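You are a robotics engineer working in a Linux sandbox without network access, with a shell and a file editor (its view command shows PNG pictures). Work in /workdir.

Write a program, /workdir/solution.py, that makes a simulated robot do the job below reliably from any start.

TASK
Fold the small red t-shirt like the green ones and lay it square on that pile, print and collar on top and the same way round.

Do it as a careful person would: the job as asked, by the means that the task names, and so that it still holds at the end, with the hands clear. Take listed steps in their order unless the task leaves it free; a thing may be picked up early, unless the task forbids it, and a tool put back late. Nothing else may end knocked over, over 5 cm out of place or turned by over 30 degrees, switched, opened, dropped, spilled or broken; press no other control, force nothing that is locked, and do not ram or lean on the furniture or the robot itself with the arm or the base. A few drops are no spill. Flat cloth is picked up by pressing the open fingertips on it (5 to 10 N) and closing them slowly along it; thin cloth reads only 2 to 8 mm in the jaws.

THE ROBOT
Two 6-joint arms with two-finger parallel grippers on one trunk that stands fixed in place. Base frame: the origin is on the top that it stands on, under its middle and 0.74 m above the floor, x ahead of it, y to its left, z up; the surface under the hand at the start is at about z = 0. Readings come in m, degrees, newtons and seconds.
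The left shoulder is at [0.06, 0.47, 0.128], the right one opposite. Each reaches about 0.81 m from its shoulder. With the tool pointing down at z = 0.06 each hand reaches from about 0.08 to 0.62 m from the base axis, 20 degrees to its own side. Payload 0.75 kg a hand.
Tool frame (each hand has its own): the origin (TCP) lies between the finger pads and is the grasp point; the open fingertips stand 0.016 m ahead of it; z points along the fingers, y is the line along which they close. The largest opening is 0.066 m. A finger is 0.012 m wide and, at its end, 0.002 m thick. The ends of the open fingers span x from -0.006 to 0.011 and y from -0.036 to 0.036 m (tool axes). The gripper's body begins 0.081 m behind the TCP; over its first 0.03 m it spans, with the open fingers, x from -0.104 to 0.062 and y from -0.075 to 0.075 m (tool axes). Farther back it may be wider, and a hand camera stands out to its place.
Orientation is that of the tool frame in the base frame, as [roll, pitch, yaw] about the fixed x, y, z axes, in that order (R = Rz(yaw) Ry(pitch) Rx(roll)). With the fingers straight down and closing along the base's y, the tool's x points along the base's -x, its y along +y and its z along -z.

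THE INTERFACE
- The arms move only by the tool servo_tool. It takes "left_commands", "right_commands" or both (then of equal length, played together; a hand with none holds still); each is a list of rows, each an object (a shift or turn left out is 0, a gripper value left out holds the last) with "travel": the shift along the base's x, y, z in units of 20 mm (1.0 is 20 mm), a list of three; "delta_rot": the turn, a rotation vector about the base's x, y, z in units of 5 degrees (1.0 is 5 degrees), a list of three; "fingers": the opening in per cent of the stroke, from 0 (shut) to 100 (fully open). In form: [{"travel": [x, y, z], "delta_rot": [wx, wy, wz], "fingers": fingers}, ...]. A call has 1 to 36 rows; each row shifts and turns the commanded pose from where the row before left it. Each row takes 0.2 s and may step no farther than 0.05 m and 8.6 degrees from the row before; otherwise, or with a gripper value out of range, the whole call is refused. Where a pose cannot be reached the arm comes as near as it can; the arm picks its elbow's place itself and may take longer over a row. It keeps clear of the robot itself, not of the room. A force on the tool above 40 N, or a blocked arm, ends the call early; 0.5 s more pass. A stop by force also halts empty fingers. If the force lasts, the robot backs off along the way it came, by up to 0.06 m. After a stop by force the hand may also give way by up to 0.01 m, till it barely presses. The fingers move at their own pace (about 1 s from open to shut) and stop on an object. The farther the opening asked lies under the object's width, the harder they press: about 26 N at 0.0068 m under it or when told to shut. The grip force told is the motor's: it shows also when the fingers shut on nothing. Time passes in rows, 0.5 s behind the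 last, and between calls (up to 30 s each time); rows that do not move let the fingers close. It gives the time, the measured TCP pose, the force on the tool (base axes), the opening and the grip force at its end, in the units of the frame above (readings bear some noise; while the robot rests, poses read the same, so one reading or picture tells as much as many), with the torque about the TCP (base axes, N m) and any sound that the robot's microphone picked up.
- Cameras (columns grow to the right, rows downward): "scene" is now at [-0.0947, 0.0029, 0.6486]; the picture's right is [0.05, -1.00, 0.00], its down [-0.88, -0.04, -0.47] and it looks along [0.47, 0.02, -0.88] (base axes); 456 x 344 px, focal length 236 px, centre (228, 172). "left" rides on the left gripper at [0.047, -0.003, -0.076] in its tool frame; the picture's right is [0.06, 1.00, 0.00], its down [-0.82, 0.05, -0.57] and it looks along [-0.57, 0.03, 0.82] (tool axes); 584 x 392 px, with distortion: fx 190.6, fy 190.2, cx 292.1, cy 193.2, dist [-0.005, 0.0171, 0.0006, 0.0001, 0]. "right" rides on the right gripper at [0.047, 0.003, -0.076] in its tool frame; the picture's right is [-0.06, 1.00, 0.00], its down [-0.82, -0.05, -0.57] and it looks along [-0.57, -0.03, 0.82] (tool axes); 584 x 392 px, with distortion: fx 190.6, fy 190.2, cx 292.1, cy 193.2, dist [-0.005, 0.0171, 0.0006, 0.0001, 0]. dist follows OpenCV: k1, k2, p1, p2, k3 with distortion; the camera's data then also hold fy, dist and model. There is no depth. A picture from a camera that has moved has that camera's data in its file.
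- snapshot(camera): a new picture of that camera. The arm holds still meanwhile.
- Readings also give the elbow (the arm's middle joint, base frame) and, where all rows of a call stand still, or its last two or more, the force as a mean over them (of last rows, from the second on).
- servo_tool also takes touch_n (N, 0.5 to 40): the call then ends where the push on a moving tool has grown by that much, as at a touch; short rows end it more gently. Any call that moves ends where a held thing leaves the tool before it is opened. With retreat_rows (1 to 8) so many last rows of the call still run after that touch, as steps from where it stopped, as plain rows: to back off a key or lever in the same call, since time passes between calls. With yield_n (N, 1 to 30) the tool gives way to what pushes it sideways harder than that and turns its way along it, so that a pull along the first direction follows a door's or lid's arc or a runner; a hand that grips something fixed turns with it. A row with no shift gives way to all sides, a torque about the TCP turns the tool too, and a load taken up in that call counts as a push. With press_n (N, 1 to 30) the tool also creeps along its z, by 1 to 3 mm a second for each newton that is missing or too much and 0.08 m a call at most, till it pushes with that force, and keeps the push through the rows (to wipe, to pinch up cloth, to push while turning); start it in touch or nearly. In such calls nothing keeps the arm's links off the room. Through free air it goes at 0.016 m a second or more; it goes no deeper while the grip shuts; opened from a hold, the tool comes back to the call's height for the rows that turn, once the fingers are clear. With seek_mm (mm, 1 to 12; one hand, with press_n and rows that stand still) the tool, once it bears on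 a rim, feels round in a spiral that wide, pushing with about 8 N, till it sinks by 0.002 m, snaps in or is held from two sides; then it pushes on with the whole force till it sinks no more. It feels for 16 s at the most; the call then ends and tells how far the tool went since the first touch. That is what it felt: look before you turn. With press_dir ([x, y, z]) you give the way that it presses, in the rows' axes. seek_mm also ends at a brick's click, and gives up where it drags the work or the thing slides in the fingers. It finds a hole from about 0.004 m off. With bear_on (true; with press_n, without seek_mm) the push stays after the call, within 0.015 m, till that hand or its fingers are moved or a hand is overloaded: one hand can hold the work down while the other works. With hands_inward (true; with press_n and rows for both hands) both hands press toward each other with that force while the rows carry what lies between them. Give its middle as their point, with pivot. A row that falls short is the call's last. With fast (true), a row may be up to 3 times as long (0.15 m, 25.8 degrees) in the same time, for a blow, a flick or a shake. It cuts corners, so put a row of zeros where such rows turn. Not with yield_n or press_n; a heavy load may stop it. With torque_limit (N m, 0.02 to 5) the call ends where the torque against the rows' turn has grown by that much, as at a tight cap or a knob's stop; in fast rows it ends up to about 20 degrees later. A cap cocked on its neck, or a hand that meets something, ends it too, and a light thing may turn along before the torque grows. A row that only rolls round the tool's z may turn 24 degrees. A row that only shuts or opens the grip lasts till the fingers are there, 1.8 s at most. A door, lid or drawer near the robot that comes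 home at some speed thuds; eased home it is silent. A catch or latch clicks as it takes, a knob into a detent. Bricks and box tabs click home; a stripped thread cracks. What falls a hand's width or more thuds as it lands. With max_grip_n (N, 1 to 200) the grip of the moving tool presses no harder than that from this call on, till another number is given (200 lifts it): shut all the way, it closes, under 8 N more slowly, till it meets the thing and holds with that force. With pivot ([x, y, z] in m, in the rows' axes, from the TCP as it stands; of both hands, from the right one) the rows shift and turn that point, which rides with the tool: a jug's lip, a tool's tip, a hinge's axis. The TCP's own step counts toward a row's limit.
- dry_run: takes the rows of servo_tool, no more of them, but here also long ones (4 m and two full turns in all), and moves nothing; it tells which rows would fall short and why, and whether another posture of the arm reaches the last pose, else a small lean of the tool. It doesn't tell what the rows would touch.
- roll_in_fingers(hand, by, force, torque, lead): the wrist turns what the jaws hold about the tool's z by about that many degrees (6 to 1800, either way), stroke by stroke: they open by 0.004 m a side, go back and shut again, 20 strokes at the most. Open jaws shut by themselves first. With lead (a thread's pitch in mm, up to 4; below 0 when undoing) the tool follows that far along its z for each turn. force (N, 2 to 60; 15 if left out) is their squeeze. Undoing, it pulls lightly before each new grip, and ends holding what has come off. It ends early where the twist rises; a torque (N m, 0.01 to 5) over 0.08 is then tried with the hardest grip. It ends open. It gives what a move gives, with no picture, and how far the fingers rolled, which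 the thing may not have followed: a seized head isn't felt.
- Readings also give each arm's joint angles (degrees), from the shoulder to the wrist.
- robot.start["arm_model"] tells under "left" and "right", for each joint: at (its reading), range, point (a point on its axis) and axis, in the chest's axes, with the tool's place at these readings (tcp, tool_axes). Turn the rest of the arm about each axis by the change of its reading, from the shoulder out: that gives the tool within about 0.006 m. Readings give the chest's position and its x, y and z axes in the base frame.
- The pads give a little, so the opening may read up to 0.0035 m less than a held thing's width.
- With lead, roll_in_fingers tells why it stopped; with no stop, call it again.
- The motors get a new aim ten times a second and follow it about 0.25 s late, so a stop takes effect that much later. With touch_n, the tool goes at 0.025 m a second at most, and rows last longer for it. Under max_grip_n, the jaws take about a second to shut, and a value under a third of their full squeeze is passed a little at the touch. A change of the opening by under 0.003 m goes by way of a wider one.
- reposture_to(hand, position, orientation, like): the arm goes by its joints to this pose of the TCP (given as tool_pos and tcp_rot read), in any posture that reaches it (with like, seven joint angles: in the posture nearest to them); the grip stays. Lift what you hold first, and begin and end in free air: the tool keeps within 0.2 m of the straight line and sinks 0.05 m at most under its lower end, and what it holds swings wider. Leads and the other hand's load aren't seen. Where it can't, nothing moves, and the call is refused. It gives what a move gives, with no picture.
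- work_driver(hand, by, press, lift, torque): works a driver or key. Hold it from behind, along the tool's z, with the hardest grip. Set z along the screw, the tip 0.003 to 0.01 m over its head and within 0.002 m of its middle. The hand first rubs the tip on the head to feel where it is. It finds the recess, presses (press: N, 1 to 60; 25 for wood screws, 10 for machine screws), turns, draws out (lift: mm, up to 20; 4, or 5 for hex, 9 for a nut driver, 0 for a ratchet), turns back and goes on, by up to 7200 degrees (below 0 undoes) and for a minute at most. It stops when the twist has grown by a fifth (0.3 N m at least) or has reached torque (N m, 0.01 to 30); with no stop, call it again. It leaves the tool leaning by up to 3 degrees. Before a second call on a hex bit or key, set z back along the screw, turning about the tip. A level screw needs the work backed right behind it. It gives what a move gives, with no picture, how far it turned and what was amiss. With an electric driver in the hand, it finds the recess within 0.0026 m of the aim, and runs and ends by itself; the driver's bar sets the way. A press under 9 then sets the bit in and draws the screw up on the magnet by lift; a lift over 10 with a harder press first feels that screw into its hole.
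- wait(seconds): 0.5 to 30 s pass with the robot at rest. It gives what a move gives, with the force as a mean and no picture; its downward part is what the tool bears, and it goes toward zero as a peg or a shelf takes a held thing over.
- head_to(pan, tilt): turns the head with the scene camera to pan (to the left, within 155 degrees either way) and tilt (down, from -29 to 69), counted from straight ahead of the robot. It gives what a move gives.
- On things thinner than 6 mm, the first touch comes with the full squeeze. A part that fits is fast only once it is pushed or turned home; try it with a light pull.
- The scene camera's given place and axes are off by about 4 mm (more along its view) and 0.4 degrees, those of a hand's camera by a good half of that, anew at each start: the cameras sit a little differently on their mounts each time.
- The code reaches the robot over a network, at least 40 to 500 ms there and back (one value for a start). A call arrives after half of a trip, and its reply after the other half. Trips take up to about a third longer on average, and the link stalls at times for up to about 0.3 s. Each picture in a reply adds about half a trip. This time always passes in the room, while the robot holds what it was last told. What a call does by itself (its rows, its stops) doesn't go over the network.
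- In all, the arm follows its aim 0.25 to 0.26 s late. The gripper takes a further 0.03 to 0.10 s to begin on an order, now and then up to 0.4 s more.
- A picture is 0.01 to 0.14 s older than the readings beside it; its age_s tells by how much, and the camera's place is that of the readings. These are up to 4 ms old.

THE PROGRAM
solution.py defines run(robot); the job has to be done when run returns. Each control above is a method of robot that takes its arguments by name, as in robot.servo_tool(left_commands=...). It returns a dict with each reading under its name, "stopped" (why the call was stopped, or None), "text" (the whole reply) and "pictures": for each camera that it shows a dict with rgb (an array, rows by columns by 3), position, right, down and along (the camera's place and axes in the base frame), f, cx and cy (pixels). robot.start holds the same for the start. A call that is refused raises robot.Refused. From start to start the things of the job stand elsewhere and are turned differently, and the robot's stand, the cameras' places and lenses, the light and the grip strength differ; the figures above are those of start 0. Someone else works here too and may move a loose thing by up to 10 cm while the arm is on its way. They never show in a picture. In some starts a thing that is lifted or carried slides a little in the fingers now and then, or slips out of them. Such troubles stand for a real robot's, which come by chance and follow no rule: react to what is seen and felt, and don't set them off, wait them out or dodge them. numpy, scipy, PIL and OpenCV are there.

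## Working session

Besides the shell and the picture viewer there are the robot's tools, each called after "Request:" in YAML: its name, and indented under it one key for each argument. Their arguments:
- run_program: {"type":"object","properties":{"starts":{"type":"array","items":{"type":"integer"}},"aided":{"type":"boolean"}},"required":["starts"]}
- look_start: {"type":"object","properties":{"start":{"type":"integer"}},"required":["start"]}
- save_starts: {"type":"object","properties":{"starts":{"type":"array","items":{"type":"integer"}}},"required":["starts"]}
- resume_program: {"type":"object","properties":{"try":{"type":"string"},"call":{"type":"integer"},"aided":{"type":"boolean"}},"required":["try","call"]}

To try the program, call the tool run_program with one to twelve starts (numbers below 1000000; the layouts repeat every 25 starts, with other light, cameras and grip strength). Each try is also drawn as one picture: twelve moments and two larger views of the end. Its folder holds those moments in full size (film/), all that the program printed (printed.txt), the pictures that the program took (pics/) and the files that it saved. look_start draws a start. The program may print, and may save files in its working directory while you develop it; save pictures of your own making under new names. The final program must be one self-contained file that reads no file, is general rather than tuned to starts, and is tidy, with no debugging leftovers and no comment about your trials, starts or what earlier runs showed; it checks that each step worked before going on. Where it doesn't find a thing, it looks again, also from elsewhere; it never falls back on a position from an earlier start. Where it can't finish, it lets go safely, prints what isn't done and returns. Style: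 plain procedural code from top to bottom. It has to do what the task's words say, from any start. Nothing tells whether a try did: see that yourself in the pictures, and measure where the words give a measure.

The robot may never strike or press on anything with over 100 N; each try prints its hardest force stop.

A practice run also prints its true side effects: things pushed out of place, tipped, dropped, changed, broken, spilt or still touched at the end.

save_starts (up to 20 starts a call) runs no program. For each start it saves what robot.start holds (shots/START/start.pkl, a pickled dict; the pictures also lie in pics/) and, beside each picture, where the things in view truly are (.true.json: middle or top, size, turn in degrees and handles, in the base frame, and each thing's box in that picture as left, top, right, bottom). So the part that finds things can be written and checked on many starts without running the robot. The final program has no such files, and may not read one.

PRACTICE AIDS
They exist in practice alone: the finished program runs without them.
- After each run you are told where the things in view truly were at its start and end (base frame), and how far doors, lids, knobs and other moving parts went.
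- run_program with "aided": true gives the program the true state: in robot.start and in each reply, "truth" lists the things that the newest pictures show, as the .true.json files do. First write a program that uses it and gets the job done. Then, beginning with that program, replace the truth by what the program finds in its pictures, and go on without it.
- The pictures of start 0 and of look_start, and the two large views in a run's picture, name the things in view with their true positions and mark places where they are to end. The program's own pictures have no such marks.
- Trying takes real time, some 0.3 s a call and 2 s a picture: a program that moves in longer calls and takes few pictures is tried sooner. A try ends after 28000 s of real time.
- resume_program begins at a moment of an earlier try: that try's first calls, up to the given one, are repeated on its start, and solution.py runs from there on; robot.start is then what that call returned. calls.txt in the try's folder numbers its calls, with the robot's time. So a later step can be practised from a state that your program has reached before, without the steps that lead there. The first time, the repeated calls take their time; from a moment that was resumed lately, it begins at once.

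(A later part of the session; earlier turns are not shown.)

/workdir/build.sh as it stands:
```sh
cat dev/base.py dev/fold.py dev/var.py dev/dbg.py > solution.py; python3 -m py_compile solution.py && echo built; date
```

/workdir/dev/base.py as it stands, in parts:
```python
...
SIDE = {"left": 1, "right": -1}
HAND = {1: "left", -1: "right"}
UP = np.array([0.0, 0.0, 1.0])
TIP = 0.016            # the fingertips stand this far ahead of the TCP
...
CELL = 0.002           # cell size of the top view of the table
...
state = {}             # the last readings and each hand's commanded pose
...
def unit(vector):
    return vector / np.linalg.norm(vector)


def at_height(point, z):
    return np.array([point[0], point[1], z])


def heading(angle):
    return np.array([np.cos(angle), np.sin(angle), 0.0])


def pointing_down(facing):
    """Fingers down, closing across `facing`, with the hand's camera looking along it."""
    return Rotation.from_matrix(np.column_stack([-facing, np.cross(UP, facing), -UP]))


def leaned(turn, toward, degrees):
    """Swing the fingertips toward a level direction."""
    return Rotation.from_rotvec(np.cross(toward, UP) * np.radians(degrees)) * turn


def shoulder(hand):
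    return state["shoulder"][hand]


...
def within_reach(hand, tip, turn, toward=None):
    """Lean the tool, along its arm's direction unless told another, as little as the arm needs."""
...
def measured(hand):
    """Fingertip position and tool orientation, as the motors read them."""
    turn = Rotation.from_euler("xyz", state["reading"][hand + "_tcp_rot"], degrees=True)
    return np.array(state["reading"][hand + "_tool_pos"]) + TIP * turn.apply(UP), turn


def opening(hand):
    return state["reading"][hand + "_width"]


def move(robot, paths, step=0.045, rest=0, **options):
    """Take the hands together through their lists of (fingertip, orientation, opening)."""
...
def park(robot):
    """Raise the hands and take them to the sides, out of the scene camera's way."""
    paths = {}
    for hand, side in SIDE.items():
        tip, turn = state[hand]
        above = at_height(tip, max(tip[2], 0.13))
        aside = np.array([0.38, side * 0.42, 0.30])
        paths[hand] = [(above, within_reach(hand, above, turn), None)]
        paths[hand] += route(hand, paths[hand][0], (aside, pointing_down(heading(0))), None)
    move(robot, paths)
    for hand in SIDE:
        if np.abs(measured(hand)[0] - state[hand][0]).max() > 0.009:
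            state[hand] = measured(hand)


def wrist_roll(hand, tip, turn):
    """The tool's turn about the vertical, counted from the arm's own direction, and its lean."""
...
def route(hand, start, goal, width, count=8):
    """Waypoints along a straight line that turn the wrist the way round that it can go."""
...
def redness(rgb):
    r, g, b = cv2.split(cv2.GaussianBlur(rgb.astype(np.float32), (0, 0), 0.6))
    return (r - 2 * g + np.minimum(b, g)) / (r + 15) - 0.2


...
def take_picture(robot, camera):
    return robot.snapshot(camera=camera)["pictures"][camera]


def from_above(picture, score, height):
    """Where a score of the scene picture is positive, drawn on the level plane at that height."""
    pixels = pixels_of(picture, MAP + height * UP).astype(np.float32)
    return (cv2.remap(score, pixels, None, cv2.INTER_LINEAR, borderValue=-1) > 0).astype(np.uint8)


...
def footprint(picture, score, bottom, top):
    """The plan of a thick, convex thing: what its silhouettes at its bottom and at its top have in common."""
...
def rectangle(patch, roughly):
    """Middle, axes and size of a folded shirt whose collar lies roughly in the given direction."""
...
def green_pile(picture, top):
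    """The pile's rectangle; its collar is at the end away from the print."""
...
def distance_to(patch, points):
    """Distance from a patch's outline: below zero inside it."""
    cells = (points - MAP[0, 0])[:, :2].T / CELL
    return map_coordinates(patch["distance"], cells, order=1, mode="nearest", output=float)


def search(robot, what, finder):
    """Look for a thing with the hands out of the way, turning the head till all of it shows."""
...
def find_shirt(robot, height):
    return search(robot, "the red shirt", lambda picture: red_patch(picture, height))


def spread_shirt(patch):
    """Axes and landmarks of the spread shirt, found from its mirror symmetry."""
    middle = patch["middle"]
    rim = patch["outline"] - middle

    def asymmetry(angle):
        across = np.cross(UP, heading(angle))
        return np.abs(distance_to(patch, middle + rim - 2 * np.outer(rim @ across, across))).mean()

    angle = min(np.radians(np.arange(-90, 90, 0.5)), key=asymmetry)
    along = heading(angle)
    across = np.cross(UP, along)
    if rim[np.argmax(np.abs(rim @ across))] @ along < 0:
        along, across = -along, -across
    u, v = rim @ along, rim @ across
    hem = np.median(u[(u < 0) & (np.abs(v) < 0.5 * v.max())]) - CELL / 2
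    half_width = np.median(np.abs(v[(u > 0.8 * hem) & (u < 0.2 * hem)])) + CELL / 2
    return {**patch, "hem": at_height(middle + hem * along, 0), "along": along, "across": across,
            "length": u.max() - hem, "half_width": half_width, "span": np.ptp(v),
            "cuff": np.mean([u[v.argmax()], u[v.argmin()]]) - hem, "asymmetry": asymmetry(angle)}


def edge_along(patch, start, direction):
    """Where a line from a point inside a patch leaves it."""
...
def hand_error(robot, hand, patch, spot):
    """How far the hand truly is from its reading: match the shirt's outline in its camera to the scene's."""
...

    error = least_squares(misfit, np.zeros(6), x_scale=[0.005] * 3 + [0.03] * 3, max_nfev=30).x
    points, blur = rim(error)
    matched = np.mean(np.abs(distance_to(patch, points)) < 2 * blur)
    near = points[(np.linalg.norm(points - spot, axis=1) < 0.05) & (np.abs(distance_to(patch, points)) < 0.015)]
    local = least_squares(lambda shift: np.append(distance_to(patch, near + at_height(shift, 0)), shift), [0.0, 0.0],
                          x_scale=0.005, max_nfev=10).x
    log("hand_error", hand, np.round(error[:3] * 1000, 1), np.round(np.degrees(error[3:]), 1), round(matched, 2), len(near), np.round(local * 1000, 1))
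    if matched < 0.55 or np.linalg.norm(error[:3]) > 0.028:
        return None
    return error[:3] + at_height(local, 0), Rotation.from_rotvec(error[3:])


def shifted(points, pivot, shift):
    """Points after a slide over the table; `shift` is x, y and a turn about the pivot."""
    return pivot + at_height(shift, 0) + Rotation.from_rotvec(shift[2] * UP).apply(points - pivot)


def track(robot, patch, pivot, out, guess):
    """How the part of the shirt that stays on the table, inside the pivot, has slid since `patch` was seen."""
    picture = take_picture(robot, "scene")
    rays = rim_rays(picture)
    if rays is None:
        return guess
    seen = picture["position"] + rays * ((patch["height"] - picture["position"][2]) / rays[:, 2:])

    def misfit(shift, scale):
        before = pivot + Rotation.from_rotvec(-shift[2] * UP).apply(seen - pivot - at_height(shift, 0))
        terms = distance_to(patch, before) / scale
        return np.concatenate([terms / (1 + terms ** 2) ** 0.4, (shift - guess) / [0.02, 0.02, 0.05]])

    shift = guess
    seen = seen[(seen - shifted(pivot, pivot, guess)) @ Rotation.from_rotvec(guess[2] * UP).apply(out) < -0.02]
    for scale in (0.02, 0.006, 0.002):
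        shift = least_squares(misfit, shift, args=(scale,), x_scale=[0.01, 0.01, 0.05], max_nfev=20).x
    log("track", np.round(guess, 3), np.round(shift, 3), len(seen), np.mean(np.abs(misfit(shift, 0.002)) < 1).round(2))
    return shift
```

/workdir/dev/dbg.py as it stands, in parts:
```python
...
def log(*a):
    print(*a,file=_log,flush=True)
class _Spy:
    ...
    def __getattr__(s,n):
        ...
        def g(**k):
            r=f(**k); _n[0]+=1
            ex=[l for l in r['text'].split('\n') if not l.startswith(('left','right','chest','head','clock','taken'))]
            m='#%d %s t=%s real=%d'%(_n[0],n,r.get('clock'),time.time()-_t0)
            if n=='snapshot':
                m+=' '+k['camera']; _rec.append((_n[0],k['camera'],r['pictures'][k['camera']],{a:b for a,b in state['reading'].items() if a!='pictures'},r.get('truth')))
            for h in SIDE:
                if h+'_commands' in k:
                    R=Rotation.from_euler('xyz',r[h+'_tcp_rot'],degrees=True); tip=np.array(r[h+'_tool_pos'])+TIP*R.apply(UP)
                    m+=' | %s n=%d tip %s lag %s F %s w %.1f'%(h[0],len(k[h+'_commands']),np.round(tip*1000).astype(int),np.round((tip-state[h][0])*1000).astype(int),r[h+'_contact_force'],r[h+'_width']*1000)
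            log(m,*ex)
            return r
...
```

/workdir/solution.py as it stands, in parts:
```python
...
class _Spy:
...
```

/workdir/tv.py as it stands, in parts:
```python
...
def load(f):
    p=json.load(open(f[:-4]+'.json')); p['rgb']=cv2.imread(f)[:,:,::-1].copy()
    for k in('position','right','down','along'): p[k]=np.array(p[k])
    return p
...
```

View /workdir/pics/m.png

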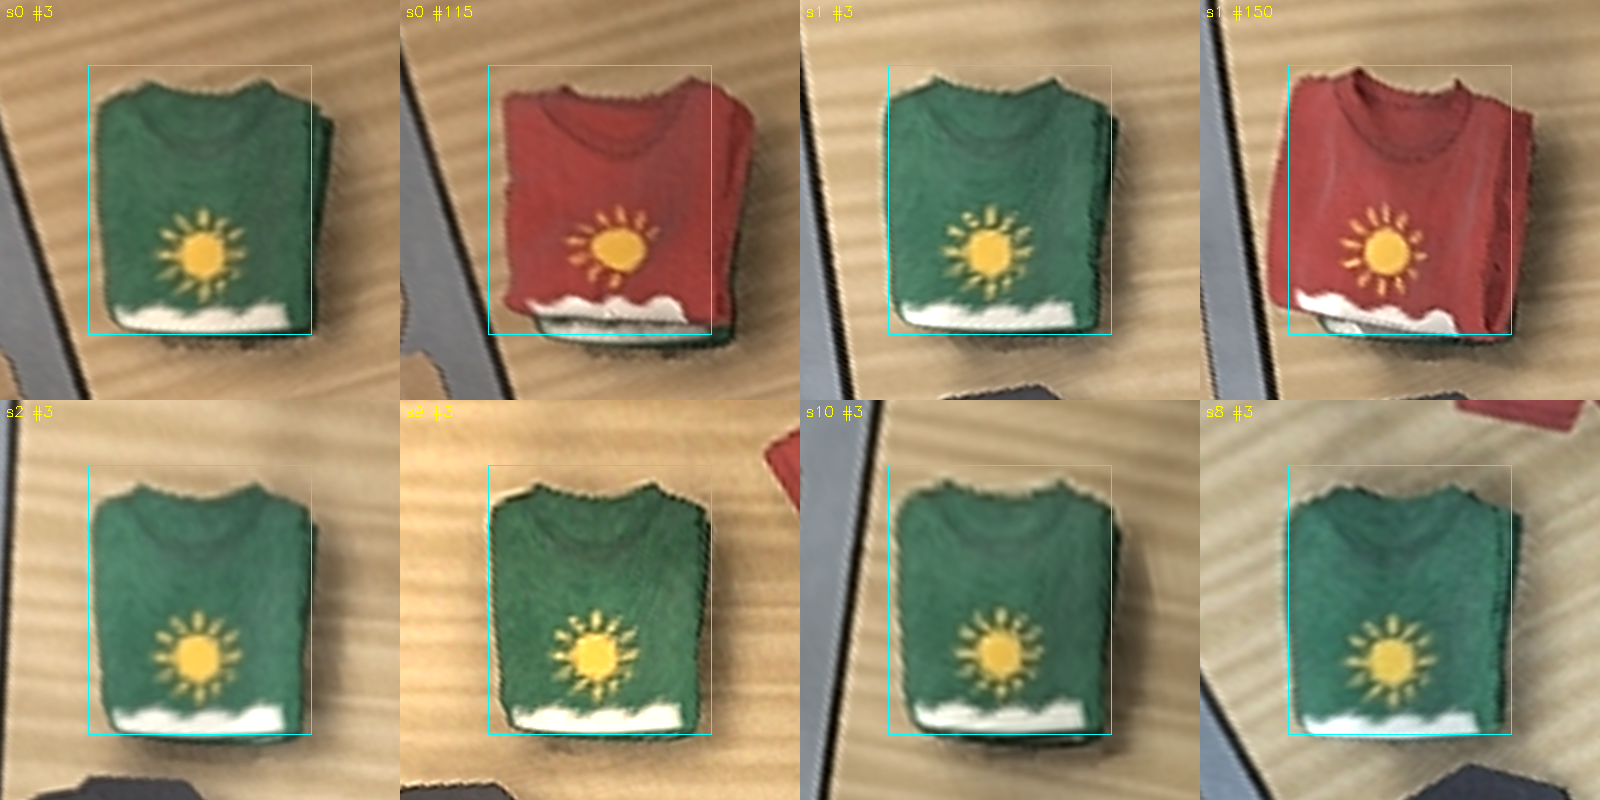

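```bash
cd /workdir && cp dev/fold.py dev/fold_v3.py && python3 - <<'E'
s=open('dev/base.py').read()
s=s.replace('''    for hand in SIDE:
        if np.abs(measured(hand)[0] - state[hand][0]).max() > 0.009:
            state[hand] = measured(hand)
''','''    for hand in SIDE:
        state[hand] = tip, turn = paths[hand][-1][:2]
        state["reading"] = robot.reposture_to(hand=hand, position=(tip - TIP * turn.apply(UP)).tolist(),
                                              orientation=turn.as_euler("xyz", degrees=True).tolist(),
                                              like=[0, 10, 0, 70, 0, 100, 0])
''')
s=s.replace("np.linalg.norm(error[:3]) > 0.028","np.linalg.norm(error[:3]) > 0.045")
s=s.replace('''def track(robot, patch, pivot, out, guess):''','''def track(picture, patch, pivot, out, guess):''')
s=s.replace('''was seen."""
    picture = take_picture(robot, "scene")
''','''was seen."""
''')
s=s.replace('''"span": np.ptp(v),
            "cuff": np.mean([u[v.argmax()], u[v.argmin()]]) - hem, ''','''"span": np.ptp(v), ''')
open('dev/base.py','w').write(s)
E
cat > dev/fold.py <<'E'


# ---------------------------------------------------------------- handling the cloth

def bearing(vector):
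    return np.arctan2(vector[1], vector[0])


def angle_between(first, second):
    return np.arctan2(np.cross(first, second)[2], first @ second)


def yawed(angle):
    return Rotation.from_rotvec(angle * UP)


def outward_of(hand, point):
    return unit(at_height(point - shoulder(hand), 0))


def steps(count):
    return np.linspace(0, 1, count + 1)[1:]


def travel(robot, goals, widths):
    """Take the hands through free air to poses over the cloth."""
    paths = {}
    for hand, (tip, turn) in goals.items():
        paths[hand] = route(hand, state[hand], (at_height(tip, max(tip[2], 0.13)), turn), widths[hand])
        paths[hand].append((tip, within_reach(hand, tip, turn), None))
    if not move(robot, paths):
        raise RuntimeError("the way to the shirt is blocked")


def softness(hand):
    """How far the hand gives way upward for each newton: the farther out, the softer the arm."""
    return np.sum(at_height(state[hand][0] - shoulder(hand), 0) ** 2) / 330


def bear_down(robot, hands, force):
    """Command the hands lower till each presses with about this force."""
    for _ in range(12):
        missing = {hand: force - state["reading"][hand + "_contact_force"][2] for hand in hands}
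        lower = {hand: [(state[hand][0] - np.clip(missing[hand] * softness(hand), 0.001, 0.005) * UP, state[hand][1], None)]
                 for hand in hands if missing[hand] > 0.25 * force}
        if not lower:
            return
        move(robot, lower)


def press(robot, goals, force):
    """Set the fingertips down on the cloth and press."""
    paths = {}
    for hand, (tip, turn) in goals.items():
        lowest = np.abs(turn.as_matrix()[2, :2]) @ (0.008, opening(hand) / 2 + 0.002)
        paths[hand] = [(tip + (lowest + gap) * UP, turn, None) for gap in (0.02, 0.002)]
    move(robot, paths, step=0.015)
    bear_down(robot, goals, force)


def slide(robot, spots, pivot, shift, width=0.008, force=6):
    """Slide and turn the shirt, with fingertips pressed on it at the given spots."""
    count = 2 + int((np.linalg.norm(shift[:2]) + 0.22 * abs(shift[2])) / 0.025)
    between = np.mean(list(spots.values()), axis=0)
    paths = {}
    for hand, spot in spots.items():
        facing = bearing(outward_of(hand, pivot + at_height(shift, 0) / 2)) - shift[2] / 2
        paths[hand] = []
        for t in np.linspace(0, 1, count + 1):
            point = shifted(spot + 0.025 * min(1, 3 * t) * (spot - between), pivot, t * shift)
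            turn = pointing_down(heading(facing + t * shift[2]))
            paths[hand].append((point, within_reach(hand, point + 0.02 * outward_of(hand, point), turn)))
    travel(robot, {hand: (path[0][0] + 0.035 * UP, path[0][1]) for hand, path in paths.items()}, dict.fromkeys(spots, width))
    press(robot, {hand: path[0] for hand, path in paths.items()}, force)
    for hand, path in paths.items():
        paths[hand] = [(at_height(point, state[hand][0][2]), turn, None) for point, turn in path[1:]]
    move(robot, paths, press_n=force - 1, press_dir=[0, 0, -1])
    log("SLID")
    move(robot, {hand: [(state[hand][0] + 0.06 * UP, state[hand][1], None)] for hand in spots}, step=0.025)


def room_around(picture):
    """A map of distances to whatever is neither bare table nor the red shirt."""
    r, g, b = cv2.split(cv2.GaussianBlur(picture["rgb"].astype(np.float32), (0, 0), 0.8))
    free = from_above(picture, np.minimum(r - 1.15 * b, r - g), 0)
    free = cv2.morphologyEx(free, cv2.MORPH_CLOSE, np.ones((9, 9)))
    return {"distance": CELL * cv2.distanceTransform(free, cv2.DIST_L2, 5)}


def sideways_shift(shirt):
    """The slide that lays the spread shirt across the table where there is room, so that each arm has one end."""
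    room = room_around(state["scene"])
    best = None
    for side in (1, -1):
        for offset in np.arange(0.0, 0.125, 0.01):
            shift = at_height(np.array([0.34, side * offset, 0]) - shirt["middle"], angle_between(shirt["along"], heading(side * 1.62)))
            gap = min(distance_to(room, shifted(shirt["outline"], shirt["middle"], part)).min()
                      for part in (0.4 * shift, 0.7 * shift, shift, shift - [0.075, 0, 0]))
            cost = -10 * min(gap, 0.03) + 0.3 * np.linalg.norm(shift[:2]) + 0.05 * abs(shift[2]) + abs(offset - 0.05)
            if best is None or cost < best[0]:
                best = (cost, side, shift, gap)
    log("sideways", best[1], best[2].round(3), round(best[3], 3))
    return best[1:3]


def facing_at(hand, point, out):
    """Of the two ways to close the fingers along `out`, the one that suits the wrist."""
    return np.cross(UP, out) * np.sign(np.cross(UP, out) @ outward_of(hand, point + 0.15 * out))


def pinch(robot, patch, grips, depth, spread, tilt):
    """Pinch up the shirt's edge at each hand's place. Gives the hands' errors, or None if it did not work."""
    goals, widths, errors = {}, {}, {}
    for hand, (edge, out) in grips.items():
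        facing = facing_at(hand, edge, out)
        rim = [(edge_along(patch, edge - 0.06 * out + aside * facing, out) - edge) @ out for aside in (-0.007, 0, 0.006)]
        widths[hand] = min(0.06, 2 * (np.ptp(rim) + depth + 0.007))
        tip = edge + (max(rim) + 0.007 - widths[hand] / 2) * out
        turn = leaned(leaned(pointing_down(facing), facing, spread), -out, tilt[0])
        goals[hand] = (tip, within_reach(hand, tip, turn, facing))
    travel(robot, {hand: (tip - 0.07 * turn.apply(UP), turn) for hand, (tip, turn) in goals.items()}, widths)
    for hand, (tip, turn) in goals.items():
        found = hand_error(robot, hand, patch, grips[hand][0])
        if found is None:
            return None
        errors[hand] = at_height(found[0], 0)
        goals[hand] = (tip - errors[hand], within_reach(hand, tip - errors[hand], found[1].inv() * turn, facing_at(hand, *grips[hand])))
    press(robot, goals, P["force"])
    for hand in grips: take_picture(robot, hand)
    tilts = {hand: state[hand][1] for hand in grips}
    for _ in range(3):
        closed = min(1 - opening(hand) / widths[hand] for hand in grips)
        if move(robot, {hand: [(state[hand][0] - 0.002 * t * UP, leaned(tilts[hand], out, (tilt[0] - tilt[1]) * min(1, 1.6 * t)), (1 - t) * widths[hand])
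                               for t in steps(8) if t >= closed] for hand, (_, out) in grips.items()}, rest=2):
            break
        bear_down(robot, grips, P["force"])
    for hand in grips: take_picture(robot, hand)
    for hand in grips:
        errors[hand][2] = 0.001 - measured(hand)[0][2]
    log("PINCH", [round(opening(hand) * 1000, 1) for hand in grips], "of", [int(widths[hand] * 1000) for hand in grips])
    if min(opening(hand) for hand in grips) < 0.0016:
        move(robot, {hand: [(state[hand][0] + rise * UP, state[hand][1], part * widths[hand]) for rise, part in ((0.004, 0.3), (0.008, 0.7), (0.02, 1), (0.05, 1))] for hand in grips})
        return None
    return errors


def let_go(robot, hands, width=0.03):
    """Open about the lower finger, then draw the fingers out along themselves."""
    paths = {}
    for hand in hands:
        tip, turn = state[hand]
        raised = tip + abs(turn.apply([0, 1, 0])[2]) * width / 2 * UP
        paths[hand] = [(tip + t * (raised - tip), turn, t * width) for t in (0.4, 0.8, 1, 1)]
        for back in (0.015, 0.035, 0.06):
            point = raised - back * turn.apply(UP)
            paths[hand].append((point, within_reach(hand, point, turn), None))
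    move(robot, paths)


def holding(hands):
    return min(opening(hand) for hand in hands) > 0.001


def fold_over(robot, patch, grips, crease, out, depth, height, spread, tilt, arc, lay, ahead=None):
    """Pinch an edge, carry it in an arc over the crease, set it down and let go."""
    errors = pinch(robot, patch, grips, depth, spread, tilt)
    if errors is None:
        return False
    shift = track(take_picture(robot, "scene"), patch, crease, out, at_height(0.005 * out, 0))
    crease, out = shifted(crease, crease, shift), yawed(shift[2]).apply(out)
    paths = {}
    for hand in grips:
        tip, turn = measured(hand)[0] + errors[hand], state[hand][1]
        radius = (tip - crease) @ out
        log("radius", round(radius, 3))
        foot = at_height(tip - radius * out, 0) - errors[hand]
        drift = at_height(ahead[hand] - errors[hand], 0) if ahead else np.zeros(3)
        facing = facing_at(hand, tip, out)
        mirror = 2 * angle_between(yawed(shift[2]).apply(grips[hand][1]), out)
        excess = np.degrees(np.arcsin(turn.apply(UP) @ facing)) - spread - 4
        paths[hand] = []
        for t in steps(14):
            point = foot - t * drift + radius * np.cos(t * np.pi) * out + np.hypot(height * min(1, 2 * t), arc * radius * np.sin(t * np.pi)) * UP
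            paths[hand].append((point, within_reach(hand, point, leaned(leaned(yawed(t * mirror) * turn, facing, -t * excess), out, t * lay)), None))
    if ahead:
        held = move(robot, {hand: path[:10] for hand, path in paths.items()})
        for hand in grips: hand_error(robot, hand, patch, paths[hand][-1][0])
        take_picture(robot, "scene")
        held = held and move(robot, {hand: path[10:] for hand, path in paths.items()})
        for hand in grips: hand_error(robot, hand, patch, paths[hand][-1][0])
    else:
        held = move(robot, paths)
    log("HELD", held, [round(opening(hand) * 1000, 1) for hand in grips])
    take_picture(robot, "scene")
    if not held:
        done = min(np.argmin([np.linalg.norm(goal[0] - state[hand][0]) for goal in path]) for hand, path in paths.items())
        move(robot, {hand: path[done:] if done > 8 else path[done::-1] for hand, path in paths.items()})
    let_go(robot, grips)
    return held


def follow(robot, shirt, out):
    """Look again, and bring the shirt's axes up to date from the side that lies opposite `out`."""
    patch = find_shirt(robot, 0.003)
    guess = sum(((patch["outline"] @ axis).min() - (shirt["outline"] @ axis).min()) * axis for axis in (out, shirt["along"]))
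    pivot = shirt["hem"] + shirt["length"] / 2 * shirt["along"] + 0.07 * out
    shift = track(state["scene"], shirt, pivot, out, guess)
    return {**shirt, **patch, "hem": shifted(shirt["hem"], pivot, shift),
            "along": yawed(shift[2]).apply(shirt["along"]), "across": yawed(shift[2]).apply(shirt["across"])}


def lay_sideways(robot):
    """Turn the spread shirt so that one hand has its collar end and the other its hem."""
    for _ in range(5):
        shirt = spread_shirt(find_shirt(robot, 0.002))
        side, shift = sideways_shift(shirt)
        if abs(shift[0]) < 0.025 and abs(shift[1]) < 0.035 and abs(shift[2]) < 0.14:
            brief("flat", shirt)
            return shirt
        along, out = shirt["along"], side * shirt["across"]
        spots = {HAND[side]: shirt["hem"] + 0.35 * along + 0.125 * out, HAND[-side]: shirt["hem"] + 0.045 * along - 0.125 * out}
        slide(robot, spots, shirt["middle"], shift)
    raise RuntimeError("the shirt does not slide into place")


def fold_side(robot, shirt, side, width, place):
    """Fold one side in, with one hand at the cuff and the other at the hem's corner."""
    collar_side = 1 if shirt["along"][1] > 0 else -1
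    biases = [0, 3, -2, 5, 1]
    for _ in range(9):
        hem, along, out = shirt["hem"], shirt["along"], side * shirt["across"]
        middle = hem + shirt["length"] / 2 * along
        sleeve = shirt["outline"][(shirt["outline"] - middle) @ along > 0] - hem
        cuff = np.mean(sleeve[sleeve @ out > (sleeve @ out).max() - 0.006] @ along)
        edges = {HAND[collar_side]: edge_along(shirt, hem + (cuff - P["cuff"]) * along, out),
                 HAND[-collar_side]: edge_along(shirt, hem + 0.025 * along, out)}
        log("SIDE", [int(1000 * (edge - hem) @ out) for edge in edges.values()], middle.round(3), round(np.degrees(bearing(along)), 1))
        grips = {hand: (edge, out) for hand, edge in edges.items() if (edge - hem) @ out > width / 2 + 0.025}
        if not grips:
            return shirt
        if np.linalg.norm((place - middle) * [1, 0.5, 0]) > 0.03:
            spots = {HAND[end * collar_side]: middle + (0.16 * end - 0.015) * along for end in (1, -1)}
            slide(robot, spots, middle, place - middle)
        elif biases:
            fold_over(robot, shirt, grips, middle + width / 2 * out, out, 0.012, 0.016, 0, np.add(P["tilt"], biases.pop(0)), 0.7, 38)
        shirt = follow(robot, shirt, out)
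    raise RuntimeError("a side of the shirt could not be folded in")


def fold_end(robot, along, length):
    """Turn the collar toward the robot, and fold it over onto the hem."""
    biases = [0, 3, -3, 5, 1]
    for _ in range(9):
        patch = find_shirt(robot, 0.005)
        strip = rectangle(patch, along)
        brief("strip", strip)
        middle, along = strip["middle"], strip["along"]
        if strip["length"] < 1.3 * length:
            return
        shift = at_height(np.array([0.36, 0.0, 0]) - middle, angle_between(along, heading(np.pi)))
        if abs(shift[0]) > 0.025 or abs(shift[1]) > 0.035 or abs(shift[2]) > 0.14:
            collar_side = 1 if along[1] > 0 else -1
            slide(robot, {HAND[end * collar_side]: middle + end * (strip["length"] / 2 - 0.04) * along for end in (1, -1)}, middle, shift)
            along = heading(np.pi)
        elif biases:
            grips = {hand: (edge_along(patch, middle - P["v"] * side * strip["across"], along), yawed(-side * P["yaw"]).apply(along)) for hand, side in SIDE.items()}
            crease = middle + (strip["length"] / 2 - length - 0.027) * along
            goals, ahead = {}, {}
            for hand, (edge, _) in grips.items():
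                tip = edge - (2 * (edge - crease) @ along - 0.04) * along
                facing = facing_at(hand, tip, along)
                turn = within_reach(hand, tip, leaned(pointing_down(facing), facing, 26))
                goals[hand] = (tip - 0.07 * turn.apply(UP), turn)
            travel(robot, goals, dict.fromkeys(SIDE, 0.05))
            for hand in SIDE:
                found = hand_error(robot, hand, patch, goals[hand][0])
                ahead[hand] = found[0] if found else np.zeros(3)
            fold_over(robot, patch, grips, crease, along, P["depth"], 0.026, 22, np.add(P["endtilt"], biases.pop(0)), 0.45, 15, ahead)
    raise RuntimeError("the shirt could not be folded in half")


def snap(robot):
    take_picture(robot, "scene"); take_picture(robot, "left")


def find_pack(robot, roughly, base=0):
    pack = search(robot, "the red shirt", lambda picture: footprint(picture, redness(picture["rgb"]), base + 0.004, base + 0.016))
    return dict(pack, **rectangle(pack, roughly))


def find_pile(robot):
    return search(robot, "the green pile", lambda picture: green_pile(picture, 0.042))


def corner_of(box, pack):
    return (pack["width"] * box["across"] - pack["length"] * box["along"]) / 2


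def tow(robot, pack, pile):
    out, ahead = unit(corner_of(pack, pack)), unit(corner_of(pile, pack))
    errors = pinch(robot, pack, {"left": (edge_along(pack, pack["middle"], out), out)}, P["packdepth"], 0, (12, 4))
    if errors is None:
        return False
    tip, turn = measured("left")[0], state["left"][1]
    held = yawed(angle_between(out, ahead)).apply(at_height(tip + errors["left"] - pack["middle"], 0))
    log("held", held @ pile["along"], held @ pile["across"], errors)
    final = yawed(angle_between(out, ahead) + P["steer"]) * pointing_down(unit(at_height(turn.apply([-1, 0, 0]), 0)))
    end = at_height(pile["middle"] + held - errors["left"], 0)
    ahead = yawed(P["steer"]).apply(ahead)
    entry = end - 0.27 * ahead
    def go(path):
        move(robot, {"left": [(p, within_reach("left", p, r), None) for p, r in path]}); snap(robot)
    go([(tip + t * (entry - tip) + min(1, 2 * t) * P["high"] * UP, final) for t in steps(6)])
    path = [(at_height(entry + t * (end - entry), P["high"] + t * (0.055 - P["high"])), leaned(final, -ahead, P["lean"] * t)) for t in steps(15)]
    go(path[:7]); go(path[7:11]); go(path[11:13]); go(path[13:])
    let_go(robot, ["left"], 0.035)
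    return True


def run(robot):
    state["reading"] = robot.start
    state["shoulder"] = {hand: np.add(robot.start["chest position"], robot.start["arm_model"][hand]["point"][1])
                         for hand in SIDE}
    for hand in SIDE:
        state[hand] = measured(hand)
    variant(robot)
    park(robot)
    if robot.start["clock"] < 1: fold(robot)
    finish(robot)


def fold(robot):
    pile = find_pile(robot)
    brief("pile", pile)
    shirt = lay_sideways(robot)
    near = -1 if shirt["across"][0] > 0 else 1
    aside = (shirt["hem"] + shirt["length"] / 2 * shirt["along"])[1]
    shirt = fold_side(robot, shirt, near, pile["width"] + 0.004, np.array([0.34, aside, 0]))
    shirt = fold_side(robot, shirt, -near, pile["width"] + 0.004, np.array([0.27, aside, 0]))
    fold_end(robot, shirt["along"], pile["length"])


def finish(robot):
    along = heading(0)
    for attempt in range(5):
        pile = find_pile(robot)
        pack = find_pack(robot, along)
        brief("pack", pack); brief("pile", pile)
        along = pile["along"]
        place = pile["middle"] + 0.235 * along - 0.215 * pile["across"]
        place -= max(0, place[0] - 0.60) * np.array([1, 0.5, 0])
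        shift = at_height(place - pack["middle"], angle_between(pack["along"], along))
        if np.linalg.norm(shift[:2]) > 0.025 or abs(shift[2]) > 0.12:
            slide(robot, {"left": pack["middle"] + 0.006 * UP}, pack["middle"], shift, 0.066, 8)
        elif tow(robot, pack, pile):
            break
    pack = find_pack(robot, pile["along"], 0.042)
    brief("end", pack)
    inspect(robot, pack)
    if P["nudge"]:
        shift = at_height(pile["middle"] - pack["middle"], angle_between(pack["along"], along))
        log("nudge", shift)
        slide(robot, {"left": pack["middle"] + 0.052 * UP}, pack["middle"], shift + at_height(0.006 * unit(shift[:2]), 0), 0.066, P["nudge"])
        brief("end", find_pack(robot, pile["along"], 0.042))
E
cat > dev/var.py <<'E'


P={}
def variant(robot):
    k=int(os.getcwd().split('start')[-1])%25
    P.update(force=8,tilt=(7,2.5),cuff=[0.002,0.008][k%2],v=0.067,packdepth=0.012)
    P.update([dict(yaw=0,depth=0.016),dict(yaw=0.35,depth=0.016)][k%2])
    P.update(endtilt=[(9,4),(12,4)][k//2%2],high=[0.065,0.075,0.10][k%3],lean=[20,5][k//3%2],steer=[0,0.08][k//6%2],nudge=[4,0,0,3][k%4])
    log('variant',k,P)
def brief(n,d):
    log(n.upper(),d['middle'][:2].round(3),'ang %.1f'%np.degrees(bearing(d['along'])),{k:round(float(v),3) for k,v in d.items() if np.ndim(v)==0 and k not in('height','top')})
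def inspect(robot,pack):
    c=pack['middle']; f=pack['along']
    tip=at_height(c,pack['height']+0.12)+0.13*f
    goal=(tip,within_reach('left',tip,leaned(pointing_down(f),f,15)))
    move(robot,{'left':route('left',state['left'],goal,0.066)}); take_picture(robot,'left')
    park(robot)
E
python3 - <<'E'
s=open('/workdir/dev/dbg.py').read()
s=s.replace("if h+'_commands' in k:","if h+'_commands' in k or k.get('hand')==h:").replace("len(k[h+'_commands'])","len(k.get(h+'_commands',[]))").replace("'clock','taken'","'clock','taken','stops so'")
open('/workdir/dev/dbg.py','w').write(s)
E
sh build.sh; ls *.py
```

```text
built
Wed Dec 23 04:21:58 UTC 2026
cal.py
dump.py
ev.py
gv.py
mont.py
pl.py
rect.py
rv.py
solution.py
sv.py
t1.py
t2.py
t3.py
t4.py
t5.py
t6.py
tv.py
zv.py
```

```bash
cd /workdir && mkdir -p /tmp/m_start1 && cat > mock.py <<'E'
# exercise the code paths with recorded pictures and an ideal arm
import os,sys,pickle,numpy as np,traceback
os.chdir('/tmp/m_start1'); sys.path.insert(0,'/workdir')
import solution as S
from scipy.spatial.transform import Rotation as Ro
class M:
    Refused=KeyError
    def __init__(s,run,k):
        s.R={r[0]:r for r in pickle.load(open(f'/workdir/runs/{run}_start{k}/rec.pkl','rb'))}
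        s.start=pickle.load(open(f'/workdir/shots/{k}/start.pkl','rb')); s.r={k:v for k,v in s.start.items()}; s.r['stopped']=None; s.r['text']=''; s.seq=[]
    def servo_tool(s,**k):
        for h in S.SIDE:
            for row in k.get(h+'_commands',[]):
                t=np.array(row.get('travel',[0,0,0]))*.02; w=np.array(row.get('delta_rot',[0,0,0]))*5
                assert np.linalg.norm(t)<=.05 and np.linalg.norm(w)<=8.6
                s.r[h+'_tool_pos']=list(s.r[h+'_tool_pos']+t); s.r[h+'_tcp_rot']=list((Ro.from_rotvec(w,degrees=True)*Ro.from_euler('xyz',s.r[h+'_tcp_rot'],degrees=True)).as_euler('xyz',degrees=True))
                if 'fingers' in row: s.r[h+'_width']=max(.002,row['fingers']*.00066)
            s.r[h+'_contact_force']=[0,0,round(max(0,(0.02-s.r[h+'_tool_pos'][2])*1500),1)]
        return dict(s.r)
    def reposture_to(s,hand,position,orientation,like): s.r[hand+'_tool_pos']=position; s.r[hand+'_tcp_rot']=orientation; return dict(s.r)
    def head_to(s,pan,tilt): s.r['head pan, tilt']=[pan,tilt]; return dict(s.r)
    def snapshot(s,camera):
        if camera=='scene' and s.r['left_tool_pos'][2]>.27 and s.seq: s.cur=s.seq.pop(0)
        return {'text':'','pictures':{camera:s.R[s.cur][2]}}
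def setup(run,k):
    m=M(run,k); r=S._Spy(m); S.state['reading']=m.start
    S.state['shoulder']={h:np.add(m.start['chest position'],m.start['arm_model'][h]['point'][1]) for h in S.SIDE}
    for h in S.SIDE: S.state[h]=S.measured(h)
    S.variant(r); S.hand_error=lambda *a:(np.zeros(3),Ro.identity()); S.park(r)
    return m,r
def t(f):
    try: return f()
    except Exception: print(traceback.format_exc()[-500:])
if __name__=='__main__':
    m,r=setup('012',1)
    print([k for k,v in m.R.items() if v[1]=='scene'])
    m.seq=[3,13]; sh=t(lambda:S.lay_sideways(r))
    m.seq=[13,42,42]; t(lambda:S.fold_side(r,sh,1,0.184,np.array([0.27,-0.08,0])))
    m.seq=[62,74,119]; t(lambda:S.fold_end(r,sh['along'],0.21))
    m.seq=[119,120,126,126,150,150]; S.P['nudge']=4; t(lambda:S.finish(r))
E
python3 mock.py; grep -v "^#" /tmp/m_start1/log.txt | cut -c1-150; grep -c . /tmp/m_start1/log.txt; python3 -c "
import pickle
R=pickle.load(open('/workdir/runs/012_start1/rec.pkl','rb')); print(R[0][3]['left_joint angles'],R[0][3]['right_joint angles'])"
```

```text
[3, 13, 26, 27, 37, 39, 42, 43, 57, 59, 62, 74, 87, 102, 114, 116, 119, 120, 126, 137, 140, 143, 146, 150]
Traceback (most recent call last):
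  File "/workdir/mock.py", line 32, in t
    try: return f()
                ~^^
  File "/workdir/mock.py", line 37, in <lambda>
    m.seq=[3,13]; sh=t(lambda:S.lay_sideways(r))
                              ~~~~~~~~~~~~~~^^^
  File "/workdir/solution.py", line 607, in lay_sideways
    raise RuntimeError("the shirt does not slide into place")
RuntimeError: the shirt does not slide into place

all last):
  File "/workdir/mock.py", line 32, in t
    try: return f()
                ~^^
  File "/workdir/mock.py", line 38, in <lambda>
    m.seq=[13,42,42]; t(lambda:S.fold_side(r,sh,1,0.184,np.array([0.27,-0.08,0])))
                               ~~~~~~~~~~~^^^^^^^^^^^^^^^^^^^^^^^^^^^^^^^^^^^^^^^
  File "/workdir/solution.py", line 612, in fold_side
    collar_side = 1 if shirt["along"][1] > 0 else -1
                       ~~~~~^^^^^^^^^
TypeError: 'NoneType' object is not subscriptable

Traceback (most recent call last):
  File "/workdir/mock.py", line 32, in t
    try: return f()
                ~^^
  File "/workdir/mock.py", line 39, in <lambda>
    m.seq=[62,74,119]; t(lambda:S.fold_end(r,sh['along'],0.21))
                                             ~~^^^^^^^^^
TypeError: 'NoneType' object is not subscriptable

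variant 1 {'force': 8, 'tilt': (7, 2.5), 'cuff': 0.008, 'v': 0.067, 'packdepth': 0.012, 'yaw': 0.35, 'depth': 0.016, 'endtilt': (9, 4), 'high': 0.075,
sideways -1 [-0.035 -0.015 -1.48 ] 0.031
SLID
sideways -1 [0.018 0.036 0.012] 0.04
SLID
sideways -1 [0.018 0.036 0.012] 0.04
SLID
sideways -1 [0.018 0.036 0.012] 0.04
SLID
sideways -1 [0.018 0.036 0.012] 0.04
SLID
PACK [0.505 0.018] ang -1.8 {'length': 0.219, 'width': 0.193}
PILE [0.317 0.44 ] ang -10.7 {'length': 0.213, 'width': 0.178}
SLID
PACK [0.516 0.178] ang -14.1 {'length': 0.215, 'width': 0.196}
PILE [0.317 0.44 ] ang -10.8 {'length': 0.213, 'width': 0.179}
PINCH [2.0] of [47]
held -0.08437934797857836 0.07665589106330951 {'left': array([0.        , 0.        , 0.00355477])}
END [0.317 0.432] ang -16.5 {'length': 0.213, 'width': 0.212}
nudge [2.34416540e-05 7.47561927e-03 1.00617812e-01]
SLID
END [0.317 0.432] ang -16.5 {'length': 0.213, 'width': 0.212}
137
[8.9, -3.5, 0.0, 77.9, 0.5, 106.5, 9.2] [8.5, -4.4, 0.0, 78.4, 0.8, 106.5, 8.7]
```

```bash
cd /workdir && sed -i 's/if abs(shift\[0\]) < 0.025 and abs(shift\[1\]) < 0.035 and/if abs(shift[0]) < 0.025 and abs(shift[1]) < 0.04 and/' dev/fold.py && sed -i 's/like=\[0, 10, 0, 70, 0, 100, 0\]/like=[10, 0, 0, 80, 0, 105, 10]/' dev/base.py && sh build.sh && python3 mock.py; grep -v "^#" /tmp/m_start1/log.txt | cut -c1-150 | head -32
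```

```text
built
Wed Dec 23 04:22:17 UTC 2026
[3, 13, 26, 27, 37, 39, 42, 43, 57, 59, 62, 74, 87, 102, 114, 116, 119, 120, 126, 137, 140, 143, 146, 150]
variant 1 {'force': 8, 'tilt': (7, 2.5), 'cuff': 0.008, 'v': 0.067, 'packdepth': 0.012, 'yaw': 0.35, 'depth': 0.016, 'endtilt': (9, 4), 'high': 0.075,
sideways -1 [-0.035 -0.015 -1.48 ] 0.031
SLID
sideways -1 [0.018 0.036 0.012] 0.04
FLAT [ 0.322 -0.086] ang -93.5 {'length': 0.443, 'half_width': 0.162, 'span': 0.507, 'asymmetry': 0.002}
SIDE [249, 165] [ 0.322 -0.084  0.   ] -93.5
SLID
track [-0. -0.  0.] [-0.    -0.    -0.001] 199 1.0
SIDE [249, 166] [ 0.322 -0.084  0.   ] -93.6
SLID
track [0.008 0.011 0.   ] [ 0.012  0.003 -0.035] 196 1.0
SIDE [97, 91] [ 0.334 -0.079  0.   ] -95.6
STRIP [ 0.326 -0.068] ang -96.2 {'length': 0.438, 'width': 0.186}
SLID
STRIP [0.37  0.013] ang -177.7 {'length': 0.446, 'width': 0.184}
PINCH [2.0, 2.0] of [51, 46]
track [-0.005 -0.     0.   ] [ 0.  0. -0.] 140 1.0
radius 0.21
radius 0.21
HELD True [2.0, 2.0]
STRIP [0.508 0.018] ang 177.6 {'length': 0.225, 'width': 0.193}
PACK [0.505 0.018] ang -1.8 {'length': 0.219, 'width': 0.193}
PILE [0.317 0.44 ] ang -10.7 {'length': 0.213, 'width': 0.178}
SLID
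PACK [0.516 0.178] ang -14.1 {'length': 0.215, 'width': 0.196}
PILE [0.317 0.44 ] ang -10.8 {'length': 0.213, 'width': 0.179}
PINCH [2.0] of [47]
held -0.08437934797857836 0.07665589106330951 {'left': array([0.        , 0.        , 0.00355477])}
END [0.317 0.432] ang -16.5 {'length': 0.213, 'width': 0.212}
nudge [2.34416540e-05 7.47561927e-03 1.00617812e-01]
SLID
END [0.317 0.432] ang -16.5 {'length': 0.213, 'width': 0.212}
```

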